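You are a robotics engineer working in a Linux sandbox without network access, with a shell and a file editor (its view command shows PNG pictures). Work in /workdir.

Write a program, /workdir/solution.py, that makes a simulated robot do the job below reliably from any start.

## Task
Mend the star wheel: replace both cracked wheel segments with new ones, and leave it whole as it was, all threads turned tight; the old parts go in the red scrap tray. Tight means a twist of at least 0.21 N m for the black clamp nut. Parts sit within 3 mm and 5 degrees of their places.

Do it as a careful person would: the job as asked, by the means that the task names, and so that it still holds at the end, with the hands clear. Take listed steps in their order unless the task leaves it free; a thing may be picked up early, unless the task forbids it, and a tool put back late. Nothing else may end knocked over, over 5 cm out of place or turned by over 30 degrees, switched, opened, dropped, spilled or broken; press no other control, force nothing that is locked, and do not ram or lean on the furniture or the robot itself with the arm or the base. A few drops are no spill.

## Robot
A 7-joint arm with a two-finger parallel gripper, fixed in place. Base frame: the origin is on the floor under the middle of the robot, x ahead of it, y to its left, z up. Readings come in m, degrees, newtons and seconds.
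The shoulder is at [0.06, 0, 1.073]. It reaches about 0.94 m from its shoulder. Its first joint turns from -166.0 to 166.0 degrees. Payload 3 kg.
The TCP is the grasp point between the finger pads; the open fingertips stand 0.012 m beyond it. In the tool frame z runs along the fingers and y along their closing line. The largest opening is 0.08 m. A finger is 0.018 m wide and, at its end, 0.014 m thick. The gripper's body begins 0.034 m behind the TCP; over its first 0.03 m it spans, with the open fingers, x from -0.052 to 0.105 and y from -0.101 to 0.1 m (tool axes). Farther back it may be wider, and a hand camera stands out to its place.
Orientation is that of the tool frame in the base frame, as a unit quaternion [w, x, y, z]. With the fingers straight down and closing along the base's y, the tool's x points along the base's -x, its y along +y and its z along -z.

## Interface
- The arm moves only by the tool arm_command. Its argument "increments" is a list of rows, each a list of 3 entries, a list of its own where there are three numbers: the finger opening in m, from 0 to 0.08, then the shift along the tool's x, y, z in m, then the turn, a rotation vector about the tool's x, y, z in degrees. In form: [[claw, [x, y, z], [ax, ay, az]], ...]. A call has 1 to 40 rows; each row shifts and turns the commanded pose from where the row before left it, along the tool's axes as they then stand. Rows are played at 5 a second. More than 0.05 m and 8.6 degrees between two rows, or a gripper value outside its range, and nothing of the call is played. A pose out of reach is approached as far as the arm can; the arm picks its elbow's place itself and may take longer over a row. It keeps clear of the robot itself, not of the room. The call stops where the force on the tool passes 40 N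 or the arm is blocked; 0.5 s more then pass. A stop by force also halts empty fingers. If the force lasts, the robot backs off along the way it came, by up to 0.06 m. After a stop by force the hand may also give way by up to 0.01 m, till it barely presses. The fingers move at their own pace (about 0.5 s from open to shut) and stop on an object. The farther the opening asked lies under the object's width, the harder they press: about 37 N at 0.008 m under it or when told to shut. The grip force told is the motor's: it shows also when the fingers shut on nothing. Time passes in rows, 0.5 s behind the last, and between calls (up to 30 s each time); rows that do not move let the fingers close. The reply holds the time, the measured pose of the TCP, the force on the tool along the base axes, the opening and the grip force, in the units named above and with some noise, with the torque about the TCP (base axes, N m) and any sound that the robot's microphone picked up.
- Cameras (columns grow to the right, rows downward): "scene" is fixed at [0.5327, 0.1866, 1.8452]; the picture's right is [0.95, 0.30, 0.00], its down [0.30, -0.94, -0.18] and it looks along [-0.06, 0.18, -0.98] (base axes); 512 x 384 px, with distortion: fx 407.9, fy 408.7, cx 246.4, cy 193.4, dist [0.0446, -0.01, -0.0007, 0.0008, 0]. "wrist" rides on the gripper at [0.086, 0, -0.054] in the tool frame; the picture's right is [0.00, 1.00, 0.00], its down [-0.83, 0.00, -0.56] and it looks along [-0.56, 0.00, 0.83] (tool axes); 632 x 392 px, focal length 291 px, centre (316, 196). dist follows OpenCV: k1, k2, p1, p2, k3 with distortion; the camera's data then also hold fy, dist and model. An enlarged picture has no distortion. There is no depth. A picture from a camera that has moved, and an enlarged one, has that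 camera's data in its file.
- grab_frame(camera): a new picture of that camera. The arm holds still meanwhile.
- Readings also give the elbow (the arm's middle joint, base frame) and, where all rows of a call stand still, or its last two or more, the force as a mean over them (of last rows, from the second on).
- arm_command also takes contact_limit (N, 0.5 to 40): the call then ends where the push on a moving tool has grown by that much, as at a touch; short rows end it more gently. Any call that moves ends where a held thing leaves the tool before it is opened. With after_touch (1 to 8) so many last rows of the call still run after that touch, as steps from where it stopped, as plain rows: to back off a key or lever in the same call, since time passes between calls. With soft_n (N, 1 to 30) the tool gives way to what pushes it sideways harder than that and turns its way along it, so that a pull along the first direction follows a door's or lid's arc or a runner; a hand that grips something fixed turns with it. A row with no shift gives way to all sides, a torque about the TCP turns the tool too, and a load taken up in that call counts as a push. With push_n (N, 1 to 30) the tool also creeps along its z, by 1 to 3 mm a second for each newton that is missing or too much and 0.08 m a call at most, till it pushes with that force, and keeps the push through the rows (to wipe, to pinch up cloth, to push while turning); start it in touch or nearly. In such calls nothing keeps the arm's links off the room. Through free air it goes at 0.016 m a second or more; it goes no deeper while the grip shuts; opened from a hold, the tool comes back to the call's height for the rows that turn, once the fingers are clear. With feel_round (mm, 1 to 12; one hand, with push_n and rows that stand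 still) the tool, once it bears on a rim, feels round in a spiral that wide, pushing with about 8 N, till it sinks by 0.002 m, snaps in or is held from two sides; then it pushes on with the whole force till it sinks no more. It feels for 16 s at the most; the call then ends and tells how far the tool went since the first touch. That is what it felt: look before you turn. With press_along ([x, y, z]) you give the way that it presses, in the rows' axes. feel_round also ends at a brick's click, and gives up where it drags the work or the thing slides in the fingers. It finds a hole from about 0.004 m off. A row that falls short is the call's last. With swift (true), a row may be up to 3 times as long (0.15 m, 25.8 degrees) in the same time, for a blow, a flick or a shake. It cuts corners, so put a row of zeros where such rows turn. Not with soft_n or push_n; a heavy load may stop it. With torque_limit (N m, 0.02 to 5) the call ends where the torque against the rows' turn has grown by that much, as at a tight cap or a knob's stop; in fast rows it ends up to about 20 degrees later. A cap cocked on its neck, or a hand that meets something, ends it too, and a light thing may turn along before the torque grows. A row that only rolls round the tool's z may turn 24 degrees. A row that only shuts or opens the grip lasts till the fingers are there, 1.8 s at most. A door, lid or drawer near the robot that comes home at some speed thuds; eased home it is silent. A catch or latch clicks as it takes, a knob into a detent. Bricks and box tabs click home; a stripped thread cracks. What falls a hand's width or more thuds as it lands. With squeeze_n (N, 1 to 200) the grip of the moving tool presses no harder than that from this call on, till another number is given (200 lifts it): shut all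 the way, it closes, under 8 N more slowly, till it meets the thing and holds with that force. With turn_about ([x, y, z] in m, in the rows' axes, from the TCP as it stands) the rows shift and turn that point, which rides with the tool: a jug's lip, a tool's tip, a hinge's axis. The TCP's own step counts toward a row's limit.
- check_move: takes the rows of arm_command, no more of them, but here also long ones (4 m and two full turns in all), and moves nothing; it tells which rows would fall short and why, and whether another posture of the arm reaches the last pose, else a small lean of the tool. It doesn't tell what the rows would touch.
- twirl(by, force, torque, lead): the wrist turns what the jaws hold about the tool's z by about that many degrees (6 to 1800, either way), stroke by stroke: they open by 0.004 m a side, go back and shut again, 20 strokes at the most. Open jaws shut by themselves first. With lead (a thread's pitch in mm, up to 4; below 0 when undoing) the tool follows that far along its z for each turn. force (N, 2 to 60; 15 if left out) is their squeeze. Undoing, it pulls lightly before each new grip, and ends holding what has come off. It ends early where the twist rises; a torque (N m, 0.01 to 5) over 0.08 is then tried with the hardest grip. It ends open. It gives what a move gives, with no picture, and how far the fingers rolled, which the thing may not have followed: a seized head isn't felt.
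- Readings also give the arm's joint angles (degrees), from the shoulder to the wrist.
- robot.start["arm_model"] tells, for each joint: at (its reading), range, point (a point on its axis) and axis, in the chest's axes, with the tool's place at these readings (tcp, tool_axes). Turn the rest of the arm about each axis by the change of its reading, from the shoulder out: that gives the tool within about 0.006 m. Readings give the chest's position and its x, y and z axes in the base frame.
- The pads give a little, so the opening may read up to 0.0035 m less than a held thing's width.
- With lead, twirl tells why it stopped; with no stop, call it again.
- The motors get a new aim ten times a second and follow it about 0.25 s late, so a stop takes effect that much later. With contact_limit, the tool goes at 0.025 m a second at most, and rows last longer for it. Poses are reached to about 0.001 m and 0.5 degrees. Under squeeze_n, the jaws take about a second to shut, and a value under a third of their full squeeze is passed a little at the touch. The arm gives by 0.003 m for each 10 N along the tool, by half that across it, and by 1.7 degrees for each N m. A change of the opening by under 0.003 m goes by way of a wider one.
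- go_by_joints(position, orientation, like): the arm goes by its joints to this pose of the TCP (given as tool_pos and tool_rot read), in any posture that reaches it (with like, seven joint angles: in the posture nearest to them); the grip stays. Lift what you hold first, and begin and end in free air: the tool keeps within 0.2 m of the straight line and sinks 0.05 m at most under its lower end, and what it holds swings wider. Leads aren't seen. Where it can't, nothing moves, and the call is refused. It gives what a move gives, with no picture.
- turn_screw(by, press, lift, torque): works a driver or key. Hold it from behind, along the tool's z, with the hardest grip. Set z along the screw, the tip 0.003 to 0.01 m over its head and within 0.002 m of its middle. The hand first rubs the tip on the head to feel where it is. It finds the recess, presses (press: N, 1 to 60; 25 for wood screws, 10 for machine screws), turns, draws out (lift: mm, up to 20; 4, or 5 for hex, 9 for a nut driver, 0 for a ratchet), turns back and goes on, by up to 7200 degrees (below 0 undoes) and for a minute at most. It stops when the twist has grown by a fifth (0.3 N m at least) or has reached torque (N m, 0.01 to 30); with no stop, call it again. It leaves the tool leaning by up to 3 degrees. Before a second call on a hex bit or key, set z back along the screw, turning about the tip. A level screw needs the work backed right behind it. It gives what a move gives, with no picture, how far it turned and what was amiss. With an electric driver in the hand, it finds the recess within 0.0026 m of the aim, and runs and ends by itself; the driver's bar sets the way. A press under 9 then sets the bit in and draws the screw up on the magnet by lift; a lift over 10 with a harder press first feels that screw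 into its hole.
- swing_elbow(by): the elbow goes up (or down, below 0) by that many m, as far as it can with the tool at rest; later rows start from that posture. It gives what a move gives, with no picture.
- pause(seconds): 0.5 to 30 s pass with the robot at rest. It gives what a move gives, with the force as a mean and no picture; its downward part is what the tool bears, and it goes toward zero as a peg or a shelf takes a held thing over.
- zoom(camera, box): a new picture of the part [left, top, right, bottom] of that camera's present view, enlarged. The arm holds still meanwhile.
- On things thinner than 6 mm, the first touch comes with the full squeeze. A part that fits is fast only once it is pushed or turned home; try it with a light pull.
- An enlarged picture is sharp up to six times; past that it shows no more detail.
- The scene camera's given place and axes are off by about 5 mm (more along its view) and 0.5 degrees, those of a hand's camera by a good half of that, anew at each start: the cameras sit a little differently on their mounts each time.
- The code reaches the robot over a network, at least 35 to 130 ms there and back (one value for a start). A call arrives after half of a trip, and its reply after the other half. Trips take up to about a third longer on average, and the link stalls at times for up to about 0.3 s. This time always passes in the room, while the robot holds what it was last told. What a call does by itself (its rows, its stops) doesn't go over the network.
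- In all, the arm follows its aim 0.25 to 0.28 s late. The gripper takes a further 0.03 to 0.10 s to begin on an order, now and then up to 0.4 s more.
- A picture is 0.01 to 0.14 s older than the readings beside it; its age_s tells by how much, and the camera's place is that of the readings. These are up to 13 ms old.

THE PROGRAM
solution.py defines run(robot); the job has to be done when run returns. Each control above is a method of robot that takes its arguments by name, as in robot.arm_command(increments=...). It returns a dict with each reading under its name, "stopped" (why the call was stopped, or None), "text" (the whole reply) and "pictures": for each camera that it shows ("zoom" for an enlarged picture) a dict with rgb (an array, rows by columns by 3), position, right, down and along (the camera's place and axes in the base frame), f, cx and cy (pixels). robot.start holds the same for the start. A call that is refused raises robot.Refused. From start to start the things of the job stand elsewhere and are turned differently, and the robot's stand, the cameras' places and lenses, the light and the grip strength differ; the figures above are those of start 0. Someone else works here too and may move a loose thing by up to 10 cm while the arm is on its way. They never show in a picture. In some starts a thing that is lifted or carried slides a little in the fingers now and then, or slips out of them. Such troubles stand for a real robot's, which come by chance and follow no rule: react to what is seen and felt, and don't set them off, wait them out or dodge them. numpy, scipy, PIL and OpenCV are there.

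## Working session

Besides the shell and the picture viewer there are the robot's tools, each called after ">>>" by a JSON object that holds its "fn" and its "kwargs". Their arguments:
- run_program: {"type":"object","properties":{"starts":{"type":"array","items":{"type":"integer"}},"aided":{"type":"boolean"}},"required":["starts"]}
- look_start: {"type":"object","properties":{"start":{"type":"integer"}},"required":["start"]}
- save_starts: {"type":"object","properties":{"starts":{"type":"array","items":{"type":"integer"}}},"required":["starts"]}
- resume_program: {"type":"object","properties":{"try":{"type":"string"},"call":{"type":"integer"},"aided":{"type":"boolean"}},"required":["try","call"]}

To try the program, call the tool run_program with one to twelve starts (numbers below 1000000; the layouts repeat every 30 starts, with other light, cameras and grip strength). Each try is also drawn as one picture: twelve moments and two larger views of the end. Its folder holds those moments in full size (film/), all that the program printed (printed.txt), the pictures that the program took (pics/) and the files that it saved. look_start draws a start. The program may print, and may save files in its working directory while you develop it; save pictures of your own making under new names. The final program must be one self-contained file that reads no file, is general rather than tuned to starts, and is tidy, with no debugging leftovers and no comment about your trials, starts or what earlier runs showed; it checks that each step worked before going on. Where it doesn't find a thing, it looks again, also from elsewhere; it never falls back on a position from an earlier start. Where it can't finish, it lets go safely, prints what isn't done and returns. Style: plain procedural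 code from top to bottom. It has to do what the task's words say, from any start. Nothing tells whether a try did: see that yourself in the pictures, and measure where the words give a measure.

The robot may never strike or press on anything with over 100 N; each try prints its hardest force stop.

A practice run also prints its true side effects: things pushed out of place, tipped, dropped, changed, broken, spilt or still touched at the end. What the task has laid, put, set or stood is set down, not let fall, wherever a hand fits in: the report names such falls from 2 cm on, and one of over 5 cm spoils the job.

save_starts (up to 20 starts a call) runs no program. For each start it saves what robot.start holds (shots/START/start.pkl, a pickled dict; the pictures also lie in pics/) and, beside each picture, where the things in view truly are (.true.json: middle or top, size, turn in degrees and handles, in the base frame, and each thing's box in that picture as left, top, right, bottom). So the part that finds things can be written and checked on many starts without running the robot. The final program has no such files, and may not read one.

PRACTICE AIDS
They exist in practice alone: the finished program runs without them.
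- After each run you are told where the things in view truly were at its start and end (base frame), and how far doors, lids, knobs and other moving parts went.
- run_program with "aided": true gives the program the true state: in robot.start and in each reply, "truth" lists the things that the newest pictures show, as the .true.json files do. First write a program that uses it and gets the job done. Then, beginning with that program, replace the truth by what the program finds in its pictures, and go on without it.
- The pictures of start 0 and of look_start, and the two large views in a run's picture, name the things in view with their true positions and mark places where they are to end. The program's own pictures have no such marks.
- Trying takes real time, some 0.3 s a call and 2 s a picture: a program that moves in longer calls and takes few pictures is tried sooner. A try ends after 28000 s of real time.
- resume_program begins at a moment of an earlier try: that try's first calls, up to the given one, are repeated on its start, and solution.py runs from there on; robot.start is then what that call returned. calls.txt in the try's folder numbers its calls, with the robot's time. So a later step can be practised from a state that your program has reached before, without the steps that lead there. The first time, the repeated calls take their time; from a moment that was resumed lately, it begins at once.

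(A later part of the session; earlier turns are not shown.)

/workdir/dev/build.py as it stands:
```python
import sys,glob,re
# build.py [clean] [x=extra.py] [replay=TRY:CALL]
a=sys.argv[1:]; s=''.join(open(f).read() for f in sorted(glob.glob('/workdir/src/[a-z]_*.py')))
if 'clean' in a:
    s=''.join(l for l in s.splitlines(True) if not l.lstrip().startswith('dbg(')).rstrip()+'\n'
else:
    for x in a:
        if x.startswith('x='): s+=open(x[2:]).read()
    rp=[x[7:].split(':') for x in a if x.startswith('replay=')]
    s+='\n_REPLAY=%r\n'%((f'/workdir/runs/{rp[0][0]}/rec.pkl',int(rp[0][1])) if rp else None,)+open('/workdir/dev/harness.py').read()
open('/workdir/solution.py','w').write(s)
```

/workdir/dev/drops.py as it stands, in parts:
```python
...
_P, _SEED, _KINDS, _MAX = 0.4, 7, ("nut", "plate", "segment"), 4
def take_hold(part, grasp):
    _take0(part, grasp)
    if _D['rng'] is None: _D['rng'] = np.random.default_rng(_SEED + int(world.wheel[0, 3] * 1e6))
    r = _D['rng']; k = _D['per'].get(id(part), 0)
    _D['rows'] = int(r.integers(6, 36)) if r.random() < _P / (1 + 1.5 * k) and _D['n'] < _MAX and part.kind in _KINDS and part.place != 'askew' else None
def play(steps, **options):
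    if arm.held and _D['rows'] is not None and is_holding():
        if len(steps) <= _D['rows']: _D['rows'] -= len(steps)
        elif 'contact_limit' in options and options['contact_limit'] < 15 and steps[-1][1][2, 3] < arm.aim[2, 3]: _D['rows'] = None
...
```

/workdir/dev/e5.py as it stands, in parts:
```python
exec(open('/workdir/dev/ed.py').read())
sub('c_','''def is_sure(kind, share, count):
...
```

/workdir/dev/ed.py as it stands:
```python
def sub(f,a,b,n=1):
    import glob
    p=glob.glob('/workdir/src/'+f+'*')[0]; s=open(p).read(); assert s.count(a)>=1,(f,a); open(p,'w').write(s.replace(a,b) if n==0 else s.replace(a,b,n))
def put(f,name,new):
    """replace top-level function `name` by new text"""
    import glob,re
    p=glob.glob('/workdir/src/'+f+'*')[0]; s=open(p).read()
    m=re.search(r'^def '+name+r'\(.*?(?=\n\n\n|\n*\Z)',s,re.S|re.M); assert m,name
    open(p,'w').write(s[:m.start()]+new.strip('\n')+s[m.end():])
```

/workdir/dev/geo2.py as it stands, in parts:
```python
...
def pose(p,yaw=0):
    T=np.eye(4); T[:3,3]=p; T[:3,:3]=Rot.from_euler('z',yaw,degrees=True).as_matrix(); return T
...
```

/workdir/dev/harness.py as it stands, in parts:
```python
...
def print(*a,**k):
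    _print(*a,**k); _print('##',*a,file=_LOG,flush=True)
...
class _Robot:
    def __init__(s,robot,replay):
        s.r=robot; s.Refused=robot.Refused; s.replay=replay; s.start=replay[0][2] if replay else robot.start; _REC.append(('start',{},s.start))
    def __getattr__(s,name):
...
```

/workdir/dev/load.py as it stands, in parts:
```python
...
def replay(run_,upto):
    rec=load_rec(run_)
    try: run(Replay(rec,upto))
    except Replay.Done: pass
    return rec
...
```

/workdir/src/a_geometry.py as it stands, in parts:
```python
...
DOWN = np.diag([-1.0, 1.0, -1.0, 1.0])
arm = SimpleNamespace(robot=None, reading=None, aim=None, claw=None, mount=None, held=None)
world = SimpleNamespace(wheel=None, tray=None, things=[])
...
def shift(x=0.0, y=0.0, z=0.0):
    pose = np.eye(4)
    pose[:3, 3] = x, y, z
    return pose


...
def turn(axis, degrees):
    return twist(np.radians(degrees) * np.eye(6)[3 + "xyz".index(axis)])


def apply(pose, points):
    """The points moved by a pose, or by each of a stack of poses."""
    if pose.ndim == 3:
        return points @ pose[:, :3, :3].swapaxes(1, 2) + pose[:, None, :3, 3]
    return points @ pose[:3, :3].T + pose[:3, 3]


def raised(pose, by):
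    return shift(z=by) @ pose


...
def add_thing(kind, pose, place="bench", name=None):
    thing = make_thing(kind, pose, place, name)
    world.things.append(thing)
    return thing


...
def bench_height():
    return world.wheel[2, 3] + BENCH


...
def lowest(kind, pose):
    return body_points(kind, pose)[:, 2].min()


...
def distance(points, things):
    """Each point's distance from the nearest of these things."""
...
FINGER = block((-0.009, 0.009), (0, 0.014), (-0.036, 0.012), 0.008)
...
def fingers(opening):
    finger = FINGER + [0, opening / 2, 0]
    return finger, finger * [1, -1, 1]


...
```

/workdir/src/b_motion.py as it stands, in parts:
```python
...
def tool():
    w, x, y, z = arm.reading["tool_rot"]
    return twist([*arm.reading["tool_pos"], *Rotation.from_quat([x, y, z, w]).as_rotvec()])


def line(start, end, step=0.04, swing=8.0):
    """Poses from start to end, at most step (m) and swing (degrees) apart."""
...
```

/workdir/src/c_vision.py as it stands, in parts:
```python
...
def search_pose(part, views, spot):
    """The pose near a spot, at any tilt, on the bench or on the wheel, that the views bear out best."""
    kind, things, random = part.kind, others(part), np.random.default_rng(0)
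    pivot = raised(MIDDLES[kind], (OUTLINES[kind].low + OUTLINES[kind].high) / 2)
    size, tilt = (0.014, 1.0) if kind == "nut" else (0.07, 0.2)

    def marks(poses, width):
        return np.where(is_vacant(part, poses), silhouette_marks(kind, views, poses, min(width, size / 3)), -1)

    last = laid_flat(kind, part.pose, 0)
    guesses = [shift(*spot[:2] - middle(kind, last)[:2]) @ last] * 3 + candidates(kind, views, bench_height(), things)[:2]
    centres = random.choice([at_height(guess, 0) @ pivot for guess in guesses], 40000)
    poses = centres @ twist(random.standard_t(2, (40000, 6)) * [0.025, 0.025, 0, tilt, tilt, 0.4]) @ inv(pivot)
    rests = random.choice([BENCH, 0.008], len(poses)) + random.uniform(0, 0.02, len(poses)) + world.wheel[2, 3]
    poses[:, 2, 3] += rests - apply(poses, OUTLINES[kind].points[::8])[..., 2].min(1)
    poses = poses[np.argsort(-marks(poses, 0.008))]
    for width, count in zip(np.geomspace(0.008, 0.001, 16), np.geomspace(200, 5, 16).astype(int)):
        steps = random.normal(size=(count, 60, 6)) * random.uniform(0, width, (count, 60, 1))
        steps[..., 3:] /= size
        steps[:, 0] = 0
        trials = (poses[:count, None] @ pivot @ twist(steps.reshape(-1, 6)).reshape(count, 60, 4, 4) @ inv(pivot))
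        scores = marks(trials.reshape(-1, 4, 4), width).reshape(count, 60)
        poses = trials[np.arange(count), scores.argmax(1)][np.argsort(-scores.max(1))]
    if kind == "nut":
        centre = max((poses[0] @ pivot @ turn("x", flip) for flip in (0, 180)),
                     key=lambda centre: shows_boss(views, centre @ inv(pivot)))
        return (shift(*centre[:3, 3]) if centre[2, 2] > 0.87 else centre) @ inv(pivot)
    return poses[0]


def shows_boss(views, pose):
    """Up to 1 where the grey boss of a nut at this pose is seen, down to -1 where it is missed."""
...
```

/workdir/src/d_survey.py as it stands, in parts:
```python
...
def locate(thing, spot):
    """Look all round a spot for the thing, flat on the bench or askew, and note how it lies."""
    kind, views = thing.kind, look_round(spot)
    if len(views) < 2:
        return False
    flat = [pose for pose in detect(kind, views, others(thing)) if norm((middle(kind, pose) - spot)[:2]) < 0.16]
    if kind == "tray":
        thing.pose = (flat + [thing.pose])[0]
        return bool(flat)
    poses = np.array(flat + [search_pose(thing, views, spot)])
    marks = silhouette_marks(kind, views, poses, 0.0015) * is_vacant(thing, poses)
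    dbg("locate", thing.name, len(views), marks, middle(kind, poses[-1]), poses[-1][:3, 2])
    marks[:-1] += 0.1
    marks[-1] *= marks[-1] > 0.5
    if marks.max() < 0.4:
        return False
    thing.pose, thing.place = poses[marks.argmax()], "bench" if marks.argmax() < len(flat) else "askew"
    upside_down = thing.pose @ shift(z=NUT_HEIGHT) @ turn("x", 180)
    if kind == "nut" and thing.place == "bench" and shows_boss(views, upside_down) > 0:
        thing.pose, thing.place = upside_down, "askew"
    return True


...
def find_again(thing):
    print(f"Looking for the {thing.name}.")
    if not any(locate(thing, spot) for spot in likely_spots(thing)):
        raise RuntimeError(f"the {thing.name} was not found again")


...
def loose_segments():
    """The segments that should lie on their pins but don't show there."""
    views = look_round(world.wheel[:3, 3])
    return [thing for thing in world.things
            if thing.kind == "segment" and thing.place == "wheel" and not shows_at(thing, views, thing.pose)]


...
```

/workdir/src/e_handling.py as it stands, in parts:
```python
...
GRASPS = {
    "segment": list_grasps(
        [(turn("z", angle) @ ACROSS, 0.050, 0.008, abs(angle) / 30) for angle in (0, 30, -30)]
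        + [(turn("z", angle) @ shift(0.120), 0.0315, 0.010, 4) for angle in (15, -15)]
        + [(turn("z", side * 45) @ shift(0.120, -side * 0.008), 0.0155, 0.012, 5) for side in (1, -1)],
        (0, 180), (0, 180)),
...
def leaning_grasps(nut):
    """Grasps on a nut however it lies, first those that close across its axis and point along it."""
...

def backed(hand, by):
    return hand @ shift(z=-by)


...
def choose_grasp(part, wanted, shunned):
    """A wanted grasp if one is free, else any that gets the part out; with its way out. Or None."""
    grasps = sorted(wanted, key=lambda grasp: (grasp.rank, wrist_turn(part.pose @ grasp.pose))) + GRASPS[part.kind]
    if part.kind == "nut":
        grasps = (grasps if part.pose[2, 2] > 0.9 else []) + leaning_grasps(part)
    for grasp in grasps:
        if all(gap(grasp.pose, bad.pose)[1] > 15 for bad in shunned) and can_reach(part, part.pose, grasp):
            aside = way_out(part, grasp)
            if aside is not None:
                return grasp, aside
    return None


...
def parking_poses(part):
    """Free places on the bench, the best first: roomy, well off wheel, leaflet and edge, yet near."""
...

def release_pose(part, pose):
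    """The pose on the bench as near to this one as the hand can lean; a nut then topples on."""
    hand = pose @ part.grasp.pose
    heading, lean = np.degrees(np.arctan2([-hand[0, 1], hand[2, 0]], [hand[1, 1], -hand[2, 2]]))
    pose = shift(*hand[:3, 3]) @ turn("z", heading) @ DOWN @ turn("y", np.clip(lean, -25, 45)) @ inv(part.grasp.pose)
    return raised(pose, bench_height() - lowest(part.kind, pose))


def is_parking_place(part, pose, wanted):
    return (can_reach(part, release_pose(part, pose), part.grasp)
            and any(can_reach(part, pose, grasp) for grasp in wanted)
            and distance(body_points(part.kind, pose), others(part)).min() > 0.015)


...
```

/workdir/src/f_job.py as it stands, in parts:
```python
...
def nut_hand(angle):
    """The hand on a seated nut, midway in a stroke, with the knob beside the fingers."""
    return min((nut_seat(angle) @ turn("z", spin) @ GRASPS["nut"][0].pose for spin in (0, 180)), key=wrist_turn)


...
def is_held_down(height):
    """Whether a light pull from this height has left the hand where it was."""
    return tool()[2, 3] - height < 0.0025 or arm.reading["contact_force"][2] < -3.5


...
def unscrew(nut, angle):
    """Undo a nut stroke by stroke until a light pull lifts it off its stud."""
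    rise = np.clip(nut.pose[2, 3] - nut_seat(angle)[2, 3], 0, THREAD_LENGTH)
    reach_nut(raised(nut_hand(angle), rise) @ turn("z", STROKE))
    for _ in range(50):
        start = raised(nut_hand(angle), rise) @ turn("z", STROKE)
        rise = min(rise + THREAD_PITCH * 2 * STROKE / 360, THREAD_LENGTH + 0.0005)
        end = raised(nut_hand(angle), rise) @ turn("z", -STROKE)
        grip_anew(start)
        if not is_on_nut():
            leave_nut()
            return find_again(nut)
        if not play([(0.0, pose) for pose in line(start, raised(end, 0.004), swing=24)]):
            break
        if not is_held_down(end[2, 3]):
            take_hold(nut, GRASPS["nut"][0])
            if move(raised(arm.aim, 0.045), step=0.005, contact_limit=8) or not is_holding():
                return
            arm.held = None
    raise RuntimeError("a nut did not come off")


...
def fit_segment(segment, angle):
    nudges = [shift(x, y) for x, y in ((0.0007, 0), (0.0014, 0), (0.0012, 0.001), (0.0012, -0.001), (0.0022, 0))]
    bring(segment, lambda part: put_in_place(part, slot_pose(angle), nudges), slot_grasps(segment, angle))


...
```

```bash
cd /workdir && cp -r src dev/src_bak_036 && cat > /tmp/e.py <<'EOF'
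exec(open('/workdir/dev/ed.py').read())
sub('e_','''def backed(hand, by):''','''def tooth_grasps(segment):
    """Grasps with level fingers on a lower tooth of a segment that leans steeply."""
    teeth = [segment.pose @ turn("z", angle) @ shift(0.120, 0, 0.008) for angle in (15, -15)]
    hands = [shift(*tooth[:2, 3], max(tooth[2, 3], bench_height() + 0.017))
             @ turn("z", np.degrees(np.arctan2(-tooth[0, 1], tooth[1, 1]))) @ shift(away) @ DOWN @ turn("y", lean)
             for away in (0.007, 0.010, 0.013) for lean in (35, 45) for tooth in teeth]
    return [SimpleNamespace(pose=inv(segment.pose) @ hand, width=0.030, leeway=0.008, opening=0.042, plain=False)
            for hand in hands if distance(apply(hand, np.vstack(fingers(0.042))), [segment]).min() > 0.001]


def backed(hand, by):''')
sub('e_','''        grasps = (grasps if part.pose[2, 2] > 0.9 else []) + leaning_grasps(part)
''','''        grasps = (grasps if part.pose[2, 2] > 0.9 else []) + leaning_grasps(part)
    elif part.kind == "segment" and 0 < part.pose[2, 2] < 0.9:
        grasps = grasps + tooth_grasps(part)
''')
put('e_','take_hold','''
def take_hold(part, grasp):
    """Note the part as held. One taken up askew has to be set down and gripped anew."""
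    if part.place == "askew":
        squaring = np.degrees(np.arctan2(grasp.pose[2, 1], -grasp.pose[2, 2])) * (part.kind == "segment")
        grasp = SimpleNamespace(**{**vars(grasp), "pose": grasp.pose @ turn("x", squaring), "plain": False})
    part.grasp, part.in_hand, arm.held = grasp, inv(grasp.pose), part
''')
sub('c_','''    return poses[0]


def shows_boss''','''    return raised(poses[0], max(0, bench_height() - lowest(kind, poses[0])))


def shows_boss''')
sub('f_','''    for _ in range(50):
        start = raised(nut_hand(angle), rise)''','''    stops = 0
    for _ in range(50):
        start = raised(nut_hand(angle), rise)''')
sub('f_','''        if not play([(0.0, pose) for pose in line(start, raised(end, 0.004), swing=24)]):
            break
        if not is_held_down(end[2, 3]):''','''        if not play([(0.0, pose) for pose in line(start, raised(end, 0.004), swing=24)]):
            stops += 1
            if stops == 3:
                break
        elif not is_held_down(end[2, 3]):''')
EOF
python3 /tmp/e.py; cat > /tmp/t2.py <<'EOF'
exec(open('/workdir/dev/load.py').read())
W,ths=pickle.load(open('/tmp/st22.pkl','rb')); world.wheel=W; world.things=[]
for t in ths: add_thing(t['kind'],t['pose'],t['place'],t['name'])
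world.tray=[t for t in world.things if t.kind=='tray'][0]
part=[t for t in world.things if t.place=='askew'][0]
P0=part.pose
for extra in (-25,-15,0,15):
  pv=P0@shift(0.128); part.pose=pv@turn('y',extra)@inv(pv)@P0
  part.pose=raised(part.pose,bench_height()-lowest('segment',part.pose))
  c=choose_grasp(part,GRASPS['segment'][:2],[])
  print(np.degrees(np.arccos(part.pose[2,2])),len(tooth_grasps(part)),c and (c[0].pose[:3,3],c[0].pose[:3,1],c[0].pose[:3,2],c[1][:2,3]))
  if c:
    take_hold(part,c[0]); print('   squared',part.grasp.pose[:3,1],part.grasp.pose[:3,2]); arm.held=None
    ok=[p for p,_ in zip(parking_poses(part),range(60)) if is_parking_place(part,p,GRASPS['segment'][:2])]; print('   parking',len(ok),ok and release_pose(part,ok[0])[:3,2])
EOF
python3 /tmp/t2.py; grep -n "DROP new" -B1 -A22 runs/036_start22/log.txt | cut -c1-130 | sed -E 's#mend/bring/<lambda>/fill_slots/fit_segment/##'
```

```text
36.87477054137984 12 (array([ 0.091, -0.079,  0.015]), array([0.707, 0.707, 0.   ]), array([ 0.,  0., -1.]), array([0., 0.]))
   squared [0.707 0.707 0.   ] [ 0.  0. -1.]
   parking 41 [0. 0. 1.]
46.87464409591737 12 (array([0.091, 0.079, 0.017]), array([ 0.707, -0.707,  0.   ]), array([ 0.242,  0.242, -0.94 ]), array([0.  , 0.01]))
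   squared [ 0.707 -0.707  0.   ] [ 0.242  0.242 -0.94 ]
   parking 38 [-0.  0.  1.]
61.874515862566085 10 (array([0.117, 0.032, 0.015]), array([-0.062,  0.992, -0.109]), array([ 0.454, -0.069, -0.888]), array([0.007, 0.007]))
   squared [-0.117  0.993  0.   ] [ 0.443  0.052 -0.895]
   parking 0 []
76.87441975958995 4 (array([0.116, 0.032, 0.021]), array([-0.017,  0.998, -0.058]), array([ 0.668, -0.032, -0.744]), array([0., 0.]))
   squared [-0.069  0.998  0.   ] [ 0.664  0.046 -0.746]
   parking 45 [-0.093  0.273  0.957]
708-544 bring/pick_up/lift/move 7 {'squeeze_n': 200, 'contact_limit': 15} t 1099.7 [0.1
709:## DROP new segment [0.367 0.539 0.858]
710-545 bring/<lambda>/put_in_place/carry_over/travel 23 {'squeeze_n': 25} t 1107.2 [0.
711-## The new segment slipped out.
712-546 bring/recover/move 3 {'squeeze_n': 200} t 1108.5 [0.3781, 0.5332, 0.9205] F [0.
713-547 bring/recover/grip 1 {'squeeze_n': 25} t 1109.7 [0.378, 0.5335, 0.9203] F [0.2,
714-548 bring/recover/locate/look_round/look_from/travel 14 {'squeeze_n': 25} t 1113.2 
715-549 bring/recover/locate/look_round/look_from/look grab_frame {'camera': 'wrist'} 
716-550 bring/recover/locate/look_round/look_from/travel 12 {'squeeze_n': 25} t 1116.5 
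717-551 bring/recover/locate/look_round/look_from/look grab_frame {'camera': 'wrist'} 
718-552 bring/recover/locate/look_round/look_from/travel 12 {'squeeze_n': 25} t 1119.7 
719-553 bring/recover/locate/look_round/look_from/look grab_frame {'camera': 'wrist'} 
720-554 bring/recover/locate/look_round/look_from/travel 12 {'squeeze_n': 25} t 1122.9 
721-555 bring/recover/locate/look_round/look_from/look grab_frame {'camera': 'wrist'} 
722-556 bring/recover/locate/look_round/look_from/travel 12 {'squeeze_n': 25} t 1126.1 
723-557 bring/recover/locate/look_round/look_from/look grab_frame {'camera': 'wrist'} 
724-# refine segment 0.09 44 [-0.0014 -0.0051  0.1025]
725-# refine segment 0.07 37 [-0.0039  0.0028  0.0499]
726-# refine segment 0.09 39 [0.0003 0.0042 0.0955]
727-# refine segment 0.08 37 [ 0.005  -0.0017 -0.0875]
728-# refine segment 0.14 57 [-0.0049 -0.0054 -0.0862]
729-# refine segment 0.17 70 [0.0001 0.0045 0.067 ]
730-# refine segment 0.12 37 [-0.0024 -0.0052  0.0782]
731-# refine segment 0.05 26 [ 0.0003  0.0052 -0.0179]
```

```bash
cd /workdir && cat > /tmp/e.py <<'EOF'
exec(open('/workdir/dev/ed.py').read())
put('e_','release_pose','''
def release_pose(part, pose):
    """The pose on the bench as near to this one as the hand can lean; the part topples the rest of the way."""
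    hand = pose @ part.grasp.pose
    heading, lean = np.degrees(np.arctan2([-hand[0, 1], hand[2, 0]], [hand[1, 1], -hand[2, 2]]))
    hand = shift(*hand[:3, 3]) @ turn("z", heading) @ DOWN @ turn("y", np.clip(lean, -25, 45))
    pose = hand @ inv(part.grasp.pose)
    return raised(pose, bench_height() - min(lowest(part.kind, pose), apply(hand, FINGER)[:, 2].min() - 0.002))
''')
EOF
python3 /tmp/e.py; python3 /tmp/t2.py; python3 dev/build.py x=dev/drops.py replay=036_start22:557
```

```text
36.87477054137984 12 (array([ 0.091, -0.079,  0.015]), array([0.707, 0.707, 0.   ]), array([ 0.,  0., -1.]), array([0., 0.]))
   squared [0.707 0.707 0.   ] [ 0.  0. -1.]
   parking 41 [0. 0. 1.]
46.87464409591737 12 (array([0.091, 0.079, 0.017]), array([ 0.707, -0.707,  0.   ]), array([ 0.242,  0.242, -0.94 ]), array([0.  , 0.01]))
   squared [ 0.707 -0.707  0.   ] [ 0.242  0.242 -0.94 ]
   parking 38 [-0.  0.  1.]
61.874515862566085 10 (array([0.117, 0.032, 0.015]), array([-0.062,  0.992, -0.109]), array([ 0.454, -0.069, -0.888]), array([0.007, 0.007]))
   squared [-0.117  0.993  0.   ] [ 0.443  0.052 -0.895]
   parking 45 [-0.01   0.025  1.   ]
76.87441975958995 4 (array([0.116, 0.032, 0.021]), array([-0.017,  0.998, -0.058]), array([ 0.668, -0.032, -0.744]), array([0., 0.]))
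   squared [-0.069  0.998  0.   ] [ 0.664  0.046 -0.746]
   parking 45 [-0.093  0.273  0.957]
```

>>> {"fn": "resume_program", "kwargs": {"try": "036_start22", "call": 557, "aided": true}}

```text
start 22: the program crashed; ended at 1126 s after 0 calls; force stops 0; side effects: none; picture: runs/037_start22/film.png
truly, at the start (base frame, m): blue wheel segment middle [0.523, 0.523, 0.81], turned -45.0 degrees; blue wheel segment middle [0.344, 0.779, 0.748], turned 153.0 degrees; blue wheel segment middle [0.149, 0.639, 0.748], turned 146.0 degrees; blue wheel segment middle [0.523, 0.403, 0.81], turned -135.0 degrees; round clamp plate middle [0.463, 0.463, 0.846], turned -45.0 degrees; black clamp nut middle [0.494, 0.494, 0.836], turned -45.0 degrees; black clamp nut middle [0.421, 0.475, 0.836], turned -45.0 degrees; black clamp nut middle [0.475, 0.421, 0.836], turned -45.0 degrees; cracked wheel segment middle [0.403, 0.523, 0.81], turned 45.0 degrees; cracked wheel segment middle [0.403, 0.403, 0.81], turned 135.0 degrees; red scrap tray top [0.675, 0.251, 0.744], turned -45.0 degrees; red scrap tray middle [0.675, 0.251, 0.757], turned -45.0 degrees
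truly, at the end (base frame, m): blue wheel segment middle [0.523, 0.523, 0.81], turned -45.0 degrees; blue wheel segment middle [0.403, 0.404, 0.81], turned 135.0 degrees; blue wheel segment middle [0.369, 0.532, 0.781], turned 54.0 degrees; blue wheel segment middle [0.523, 0.403, 0.81], turned -135.0 degrees; round clamp plate middle [0.062, 0.781, 0.768], turned 45.0 degrees; black clamp nut middle [0.748, 0.091, 0.75], turned -41.0 degrees; black clamp nut middle [0.483, 0.208, 0.75], turned -132.0 degrees; black clamp nut middle [0.759, 0.018, 0.75], turned -34.0 degrees; cracked wheel segment middle [0.713, 0.216, 0.752], turned 45.0 degrees; cracked wheel segment middle [0.642, 0.283, 0.752], turned 45.0 degrees; red scrap tray top [0.675, 0.251, 0.744], turned -45.0 degrees; leaflet middle [0.727, 0.676, 0.873], turned -38.0 degrees
DROP nut [0.668 0.148 0.852]
The nut slipped out.
Looking for the nut.
DROP plate [0.314 0.581 0.89 ]
The plate slipped out.
Looking for the segment.
Traceback (most recent call last):
  File "solution.py", line 1654, in run
    try: _run(_Robot(robot,replay))
         ~~~~^^^^^^^^^^^^^^^^^^^^^^
  File "solution.py", line 1593, in run
    mend(steps_left)
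    ~~~~^^^^^^^^^^^^
  File "solution.py", line 1546, in mend
    bring(part, park)
    ~~~~~^^^^^^^^^^^^
  File "solution.py", line 1278, in bring
    recover(part)
    ~~~~~~~^^^^^^
  File "solution.py", line 1256, in recover
    bring(segment, park)
    ~~~~~^^^^^^^^^^^^^^^
  File "solution.py", line 1276, in bring
    park(part, wanted)
    ~~~~^^^^^^^^^^^^^^
  File "solution.py", line 1231, in park
    if not carry_over(part, release_pose(part, pose), 0.07):
           ~~~~~~~~~~^^^^^^^^^^^^^^^^^^^^^^^^^^^^^^^^^^^^^^
  File "solution.py", line 1166, in carry_over
    if travel(raised(pose @ inv(part.in_hand), height)):
       ~~~~~~^^^^^^^^^^^^^^^^^^^^^^^^^^^^^^^^^^^^^^^^^^
  File "solution.py", line 387, in travel
    arrived = play(steps)
  File "solution.py", line 1619, in play
    return _play0(steps, **options)
  File "solution.py", line 312, in play
    arm.reading = arm.robot.arm_command(increments=as_rows(batch), squeeze_n=squeeze, **options)
                  ~~~~~~~~~~~~~~~~~~~~~^^^^^^^^^^^^^^^^^^^^^^^^^^^^^^^^^^^^^^^^^^^^^^^^^^^^^^^^^
  File "solution.py", line 1640, in call
    assert s.replay[n][0]==name,(n,name,s.replay[n][0]); r=s.replay[n][2]
           ^^^^^^^^^^^^^^^^^^^^
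AssertionError: (342, 'arm_command', 'grab_frame')
```

```bash
cd /workdir && cat > /tmp/t.py <<'EOF'
exec(open('/workdir/dev/load.py').read())
def dbg(*a): pass
replay('036_start22',16)
W,ths=pickle.load(open('/tmp/st22.pkl','rb'))
assert np.allclose(W,world.wheel)
pickle.dump((W,ths,arm.mount),open('/workdir/dev/st22.pkl','wb'))
EOF
python3 /tmp/t.py; cat > dev/lean.py <<'EOF'


def run(robot):
    import pickle
    arm.robot, arm.reading, arm.claw, arm.held = robot, robot.start, 0.08, None
    arm.aim = tool()
    world.wheel, ths, arm.mount = pickle.load(open('/workdir/dev/st22.pkl', 'rb')); world.things = []
    for t in ths: add_thing(t['kind'], t['pose'], t['place'], t['name'])
    world.tray = [t for t in world.things if t.kind == 'tray'][0]
    part = [t for t in world.things if t.place == 'askew'][0]
    find_again(part)
    fit_segment(part, 90)
    print('loose', len(loose_segments()))
EOF
sed -i "s/s.start=replay\[0\]\[2\] if replay else robot.start/s.start=replay[0][2] if replay else robot.start/" dev/harness.py; python3 dev/build.py x=dev/lean.py
```

```text
Traceback (most recent call last):
  File "/tmp/t.py", line 5, in <module>
    assert np.allclose(W,world.wheel)
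           ~~~~~~~~~~~^^^^^^^^^^^^^^^
TypeError: unsupported operand type(s) for -: 'float' and 'NoneType'
```

>>> {"fn": "resume_program", "kwargs": {"try": "036_start22", "call": 557, "aided": true}}

```text
start 22: the program crashed; ended at 1126 s after 0 calls; force stops 0; side effects: none; picture: runs/038_start22/film.png
truly, at the start (base frame, m): blue wheel segment middle [0.523, 0.523, 0.81], turned -45.0 degrees; blue wheel segment middle [0.344, 0.779, 0.748], turned 153.0 degrees; blue wheel segment middle [0.149, 0.639, 0.748], turned 146.0 degrees; blue wheel segment middle [0.523, 0.403, 0.81], turned -135.0 degrees; round clamp plate middle [0.463, 0.463, 0.846], turned -45.0 degrees; black clamp nut middle [0.494, 0.494, 0.836], turned -45.0 degrees; black clamp nut middle [0.421, 0.475, 0.836], turned -45.0 degrees; black clamp nut middle [0.475, 0.421, 0.836], turned -45.0 degrees; cracked wheel segment middle [0.403, 0.523, 0.81], turned 45.0 degrees; cracked wheel segment middle [0.403, 0.403, 0.81], turned 135.0 degrees; red scrap tray top [0.675, 0.251, 0.744], turned -45.0 degrees; red scrap tray middle [0.675, 0.251, 0.757], turned -45.0 degrees
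truly, at the end (base frame, m): blue wheel segment middle [0.523, 0.523, 0.81], turned -45.0 degrees; blue wheel segment middle [0.403, 0.404, 0.81], turned 135.0 degrees; blue wheel segment middle [0.369, 0.532, 0.781], turned 54.0 degrees; blue wheel segment middle [0.523, 0.403, 0.81], turned -135.0 degrees; round clamp plate middle [0.062, 0.781, 0.768], turned 45.0 degrees; black clamp nut middle [0.748, 0.091, 0.75], turned -41.0 degrees; black clamp nut middle [0.483, 0.208, 0.75], turned -132.0 degrees; black clamp nut middle [0.759, 0.018, 0.75], turned -34.0 degrees; cracked wheel segment middle [0.713, 0.216, 0.752], turned 45.0 degrees; cracked wheel segment middle [0.642, 0.283, 0.752], turned 45.0 degrees; red scrap tray top [0.675, 0.251, 0.744], turned -45.0 degrees; leaflet middle [0.727, 0.676, 0.873], turned -38.0 degrees
Traceback (most recent call last):
  File "solution.py", line 1645, in run
    try: _run(_Robot(robot,replay))
         ~~~~^^^^^^^^^^^^^^^^^^^^^^
  File "solution.py", line 1604, in run
    world.wheel, ths, arm.mount = pickle.load(open('/workdir/dev/st22.pkl', 'rb')); world.things = []
                                              ~~~~^^^^^^^^^^^^^^^^^^^^^^^^^^^^^^^
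FileNotFoundError: [Errno 2] No such file or directory: '/workdir/dev/st22.pkl'
```

```bash
cd /workdir && sed -i "s/replay('036_start22',16)/replay('036_start22',40)/" /tmp/t.py && python3 /tmp/t.py && ls -l dev/st22.pkl
```

```text
-rw-r--r-- 1 agent agent 2744 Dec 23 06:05 dev/st22.pkl
```

>>> {"fn": "resume_program", "kwargs": {"try": "036_start22", "call": 557, "aided": true}}

```text
start 22: the program ran to its end; ended at 1263 s after 69 calls; force stops 0; side effects: none; picture: runs/039_start22/film.png
truly, at the start (base frame, m): blue wheel segment middle [0.523, 0.523, 0.81], turned -45.0 degrees; blue wheel segment middle [0.344, 0.779, 0.748], turned 153.0 degrees; blue wheel segment middle [0.149, 0.639, 0.748], turned 146.0 degrees; blue wheel segment middle [0.523, 0.403, 0.81], turned -135.0 degrees; round clamp plate middle [0.463, 0.463, 0.846], turned -45.0 degrees; black clamp nut middle [0.494, 0.494, 0.836], turned -45.0 degrees; black clamp nut middle [0.421, 0.475, 0.836], turned -45.0 degrees; black clamp nut middle [0.475, 0.421, 0.836], turned -45.0 degrees; cracked wheel segment middle [0.403, 0.523, 0.81], turned 45.0 degrees; cracked wheel segment middle [0.403, 0.403, 0.81], turned 135.0 degrees; red scrap tray top [0.675, 0.251, 0.744], turned -45.0 degrees; red scrap tray middle [0.675, 0.251, 0.757], turned -45.0 degrees
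truly, at the end (base frame, m): blue wheel segment middle [0.523, 0.523, 0.81], turned -45.0 degrees; blue wheel segment middle [0.404, 0.403, 0.81], turned 136.0 degrees; blue wheel segment middle [0.403, 0.523, 0.81], turned 45.0 degrees; blue wheel segment middle [0.523, 0.403, 0.81], turned -135.0 degrees; round clamp plate middle [0.062, 0.781, 0.768], turned 45.0 degrees; black clamp nut middle [0.748, 0.091, 0.75], turned -41.0 degrees; black clamp nut middle [0.483, 0.208, 0.75], turned -132.0 degrees; black clamp nut middle [0.759, 0.018, 0.75], turned -34.0 degrees; cracked wheel segment middle [0.713, 0.216, 0.752], turned 45.0 degrees; cracked wheel segment middle [0.642, 0.283, 0.752], turned 45.0 degrees; red scrap tray top [0.675, 0.251, 0.744], turned -45.0 degrees; leaflet middle [0.727, 0.676, 0.873], turned -38.0 degrees; red scrap tray middle [0.675, 0.251, 0.757], turned -45.0 degrees
Looking for the new segment.
Looking for the new segment.
loose 0
```

```bash
cd /workdir && grep -v "look_round\|# refine" runs/039_start22/log.txt | sed -E "s/\{'squeeze_n': [0-9]+\}//; s/the force on the tool changed.*/touch/" | cut -c1-190
```

```text
## Looking for the new segment.
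# locate new segment 5 [0.6195] [0.3735 0.5289 0.7758] [-0.7114  0.5145  0.4787]
# grasp new segment askew [0.1174 0.0319 0.0151] [ 0.4469 -0.0712 -0.8917] [0.0087 0.005 ] [0.4075 0.504  0.853 ]
11 fit_segment/bring/pick_up/grip 1  t 1155.5 [0.3456, 0.5415, 0.9591] F [-0.1, -0.2, 0.1] T 0.01 w 0.0422 0 
12 fit_segment/bring/pick_up/travel 26  t 1161.5 [0.2949, 0.5391, 0.8174] F [0.2, -0.5, 0.5] T -0.02 w 0.0422 0 
13 fit_segment/bring/pick_up/move 2  t 1162.5 [0.3178, 0.528, 0.7805] F [-0.4, 0.2, 0.5] T 0.0 w 0.0422 0 
14 fit_segment/bring/pick_up/settle/move 1  t 1163.3 [0.3177, 0.5276, 0.7818] F [-0.3, -0.6, -0.1] T 0.01 w 0.0422 0 
15 fit_segment/bring/pick_up/move 6 {'squeeze_n': 25, 'contact_limit': 5} t 1165.1 [0.3339, 0.5189, 0.7569] F [0.3, 0.0, 0.2] T 0.01 w 0.0422 0 
16 fit_segment/bring/pick_up/grip 1  t 1166.6 [0.3339, 0.5184, 0.7567] F [0.2, 0.2, 0.0] T 0.01 w 0.0301 21 
17 fit_segment/bring/pick_up/lift/move 2 {'squeeze_n': 200, 'contact_limit': 15} t 1167.6 [0.3333, 0.5179, 0.7604] F [0.4, 0.6, -1.2] T 0.0 w 0.0298 42 
18 fit_segment/bring/pick_up/lift/move 2 {'squeeze_n': 200, 'contact_limit': 8} t 1168.6 [0.3408, 0.5237, 0.7622] F [-1.9, 1.6, -0.8] T 0.02 w 0.0298 43 
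19 fit_segment/bring/pick_up/lift/move 7 {'squeeze_n': 200, 'contact_limit': 15} t 1170.7 [0.341, 0.5235, 0.7959] F [-0.2, -0.8, -1.5] T 0.01 w 0.0298 42 
20 fit_segment/bring/park/carry_over/travel 18  t 1175.0 [0.2424, 0.6625, 0.8274] F [0.4, 0.0, -1.2] T 0.02 w 0.0298 43 
21 fit_segment/bring/park/carry_over/check_in_hand/look grab_frame {'camera': 'wrist'} 
# in hand segment 0.72 60 [ 0.2835 -0.0775  2.9569] [1.4761 2.121  8.9596]
22 fit_segment/bring/park/set_down 17 {'squeeze_n': 200, 'contact_limit': 4} t 1179.7 [0.2452, 0.6624, 0.7583] F [-0.4, -0.3, -0.1] T -0.03 w 0.0298 43 ['stopped in row 16: touch
23 fit_segment/bring/park/set_down/let_go/grip 1  t 1180.8 [0.2454, 0.6614, 0.7582] F [-0.6, -0.2, 0.6] T 0.01 w 0.0419 0 
24 fit_segment/bring/park/set_down/let_go/move 4  t 1182.2 [0.2501, 0.6521, 0.7814] F [0.3, 0.8, -0.3] T 0.01 w 0.0419 0 
25 fit_segment/bring/park/set_down/let_go/move 2  t 1183.2 [0.2573, 0.6307, 0.8254] F [0.7, 0.3, -0.8] T -0.03 w 0.0419 0 
## Looking for the new segment.
# locate new segment 5 [0.8958 0.894 ] [0.2829 0.6435 0.7407] [ 0.0035 -0.0121  0.9999]
# grasp new segment bench [0.0816 0.     0.015 ] [ 0.  0. -1.] [0. 0.] [0.3062 0.5585 0.7401]
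36 fit_segment/bring/pick_up/grip 1  t 1213.4 [0.2548, 0.65, 0.961] F [0.1, 0.1, 1.0] T 0.02 w 0.058 0 
37 fit_segment/bring/pick_up/travel 30  t 1220.2 [0.2846, 0.6373, 0.8302] F [0.4, -0.1, -0.2] T -0.01 w 0.058 0 
38 fit_segment/bring/pick_up/confirm/look grab_frame {'camera': 'wrist'} 
39 fit_segment/bring/pick_up/move 2  t 1221.5 [0.283, 0.6367, 0.7859] F [-0.4, -0.4, 0.2] T 0.0 w 0.058 0 
40 fit_segment/bring/pick_up/settle/move 1  t 1222.3 [0.2857, 0.6365, 0.7847] F [0.1, 0.3, -0.5] T -0.01 w 0.058 0 
41 fit_segment/bring/pick_up/settle/move 1  t 1223.2 [0.2844, 0.6373, 0.7859] F [-0.6, 0.5, -0.1] T -0.01 w 0.058 0 
42 fit_segment/bring/pick_up/settle/move 1  t 1224.0 [0.2842, 0.6373, 0.7847] F [0.1, -0.1, -0.1] T -0.02 w 0.058 0 
43 fit_segment/bring/pick_up/move 6 {'squeeze_n': 25, 'contact_limit': 5} t 1225.9 [0.2867, 0.6385, 0.7542] F [0.3, -0.8, 0.1] T 0.0 w 0.058 0 
44 fit_segment/bring/pick_up/grip 1  t 1227.1 [0.2858, 0.6383, 0.7545] F [0.1, -0.2, 0.1] T 0.0 w 0.0507 22 
45 fit_segment/bring/pick_up/lift/move 2 {'squeeze_n': 200, 'contact_limit': 15} t 1228.1 [0.2856, 0.6394, 0.7581] F [-0.7, -0.2, -0.9] T 0.03 w 0.0503 44 
46 fit_segment/bring/pick_up/lift/move 7 {'squeeze_n': 200, 'contact_limit': 15} t 1230.2 [0.2854, 0.6383, 0.7931] F [-0.9, -0.1, -0.2] T 0.01 w 0.0503 43 
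47 fit_segment/bring/<lambda>/put_in_place/carry_over/travel 17  t 1234.2 [0.4072, 0.5231, 0.8661] F [-0.5, 0.4, -1.6] T -0.02 w 0.0502 43 
48 fit_segment/bring/<lambda>/put_in_place/carry_over/check_in_hand/look grab_frame {'camera': 'wrist'} 
# in hand segment 0.96 48 [-1.2223 -0.7951 -0.4588] [-0.4467 -0.0464  1.7829]
49 fit_segment/bring/<lambda>/put_in_place/move 6 {'squeeze_n': 200, 'contact_limit': 8} t 1236.2 [0.4087, 0.522, 0.8358] F [0.1, 0.1, -1.7] T 0.01 w 0.0502 43 
50 fit_segment/bring/<lambda>/put_in_place/settle/move 1  t 1237.1 [0.4059, 0.5214, 0.8376] F [-0.3, -0.4, -1.5] T -0.05 w 0.0502 43 
51 fit_segment/bring/<lambda>/put_in_place/settle/move 1  t 1237.9 [0.4055, 0.5224, 0.837] F [0.2, 0.6, -1.2] T -0.02 w 0.0502 43 
52 fit_segment/bring/<lambda>/put_in_place/settle/move 1  t 1238.8 [0.4079, 0.5213, 0.8379] F [-0.4, 0.6, -0.7] T -0.01 w 0.0502 43 
53 fit_segment/bring/<lambda>/put_in_place/settle/move 1  t 1239.6 [0.4063, 0.5224, 0.8373] F [-1.2, -0.1, -1.0] T 0.02 w 0.0502 42 
54 fit_segment/bring/<lambda>/put_in_place/settle/move 1  t 1240.4 [0.4063, 0.5214, 0.8381] F [-0.1, -1.0, -2.1] T 0.01 w 0.0502 42 
55 fit_segment/bring/<lambda>/put_in_place/move 13 {'squeeze_n': 200, 'contact_limit': 8} t 1243.9 [0.4065, 0.5215, 0.8164] F [-0.8, 0.0, 1.6] T -0.02 w 0.0502 43 ['stopped in row 13: touch
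# seat new segment [ 0.5665 -0.1846  0.0556]
56 fit_segment/bring/<lambda>/put_in_place/let_go/grip 1  t 1244.9 [0.4065, 0.5207, 0.8165] F [-0.2, -0.1, 0.0] T 0.05 w 0.0583 0 
57 fit_segment/bring/<lambda>/put_in_place/let_go/move 4  t 1246.4 [0.4063, 0.5218, 0.8404] F [0.0, -0.8, -0.4] T -0.02 w 0.0583 0 
58 fit_segment/bring/<lambda>/put_in_place/let_go/move 2  t 1247.4 [0.4069, 0.5205, 0.8901] F [-0.1, -0.2, -0.9] T -0.01 w 0.0583 0 
59 fit_segment/bring/<lambda>/put_in_place/confirm/look grab_frame {'camera': 'wrist'} 
## loose 0
```

```bash
cd /workdir && cat > /tmp/e.py <<'EOF'
exec(open('/workdir/dev/ed.py').read())
sub('c_','    return raised(poses[0], max(0, bench_height() - lowest(kind, poses[0])))\n','    return poses[0]\n')
sub('d_','''    thing.pose, thing.place = poses[marks.argmax()], "bench" if marks.argmax() < len(flat) else "askew"
''','''    best = marks.argmax()
    thing.pose = raised(poses[best], max(0, bench_height() - lowest(kind, poses[best])))
    thing.place = "bench" if best < len(flat) else "askew"
''')
EOF
python3 /tmp/e.py; sed -i 's/_P, _SEED, _KINDS, _MAX = .*/_P, _SEED, _KINDS, _MAX = 0.7, 11, ("plate", "segment"), 4/; s/r.integers(6, 36)/r.integers(4, 32)/' dev/drops.py; python3 dev/build.py x=dev/drops.py
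```

```text
(no output)
```

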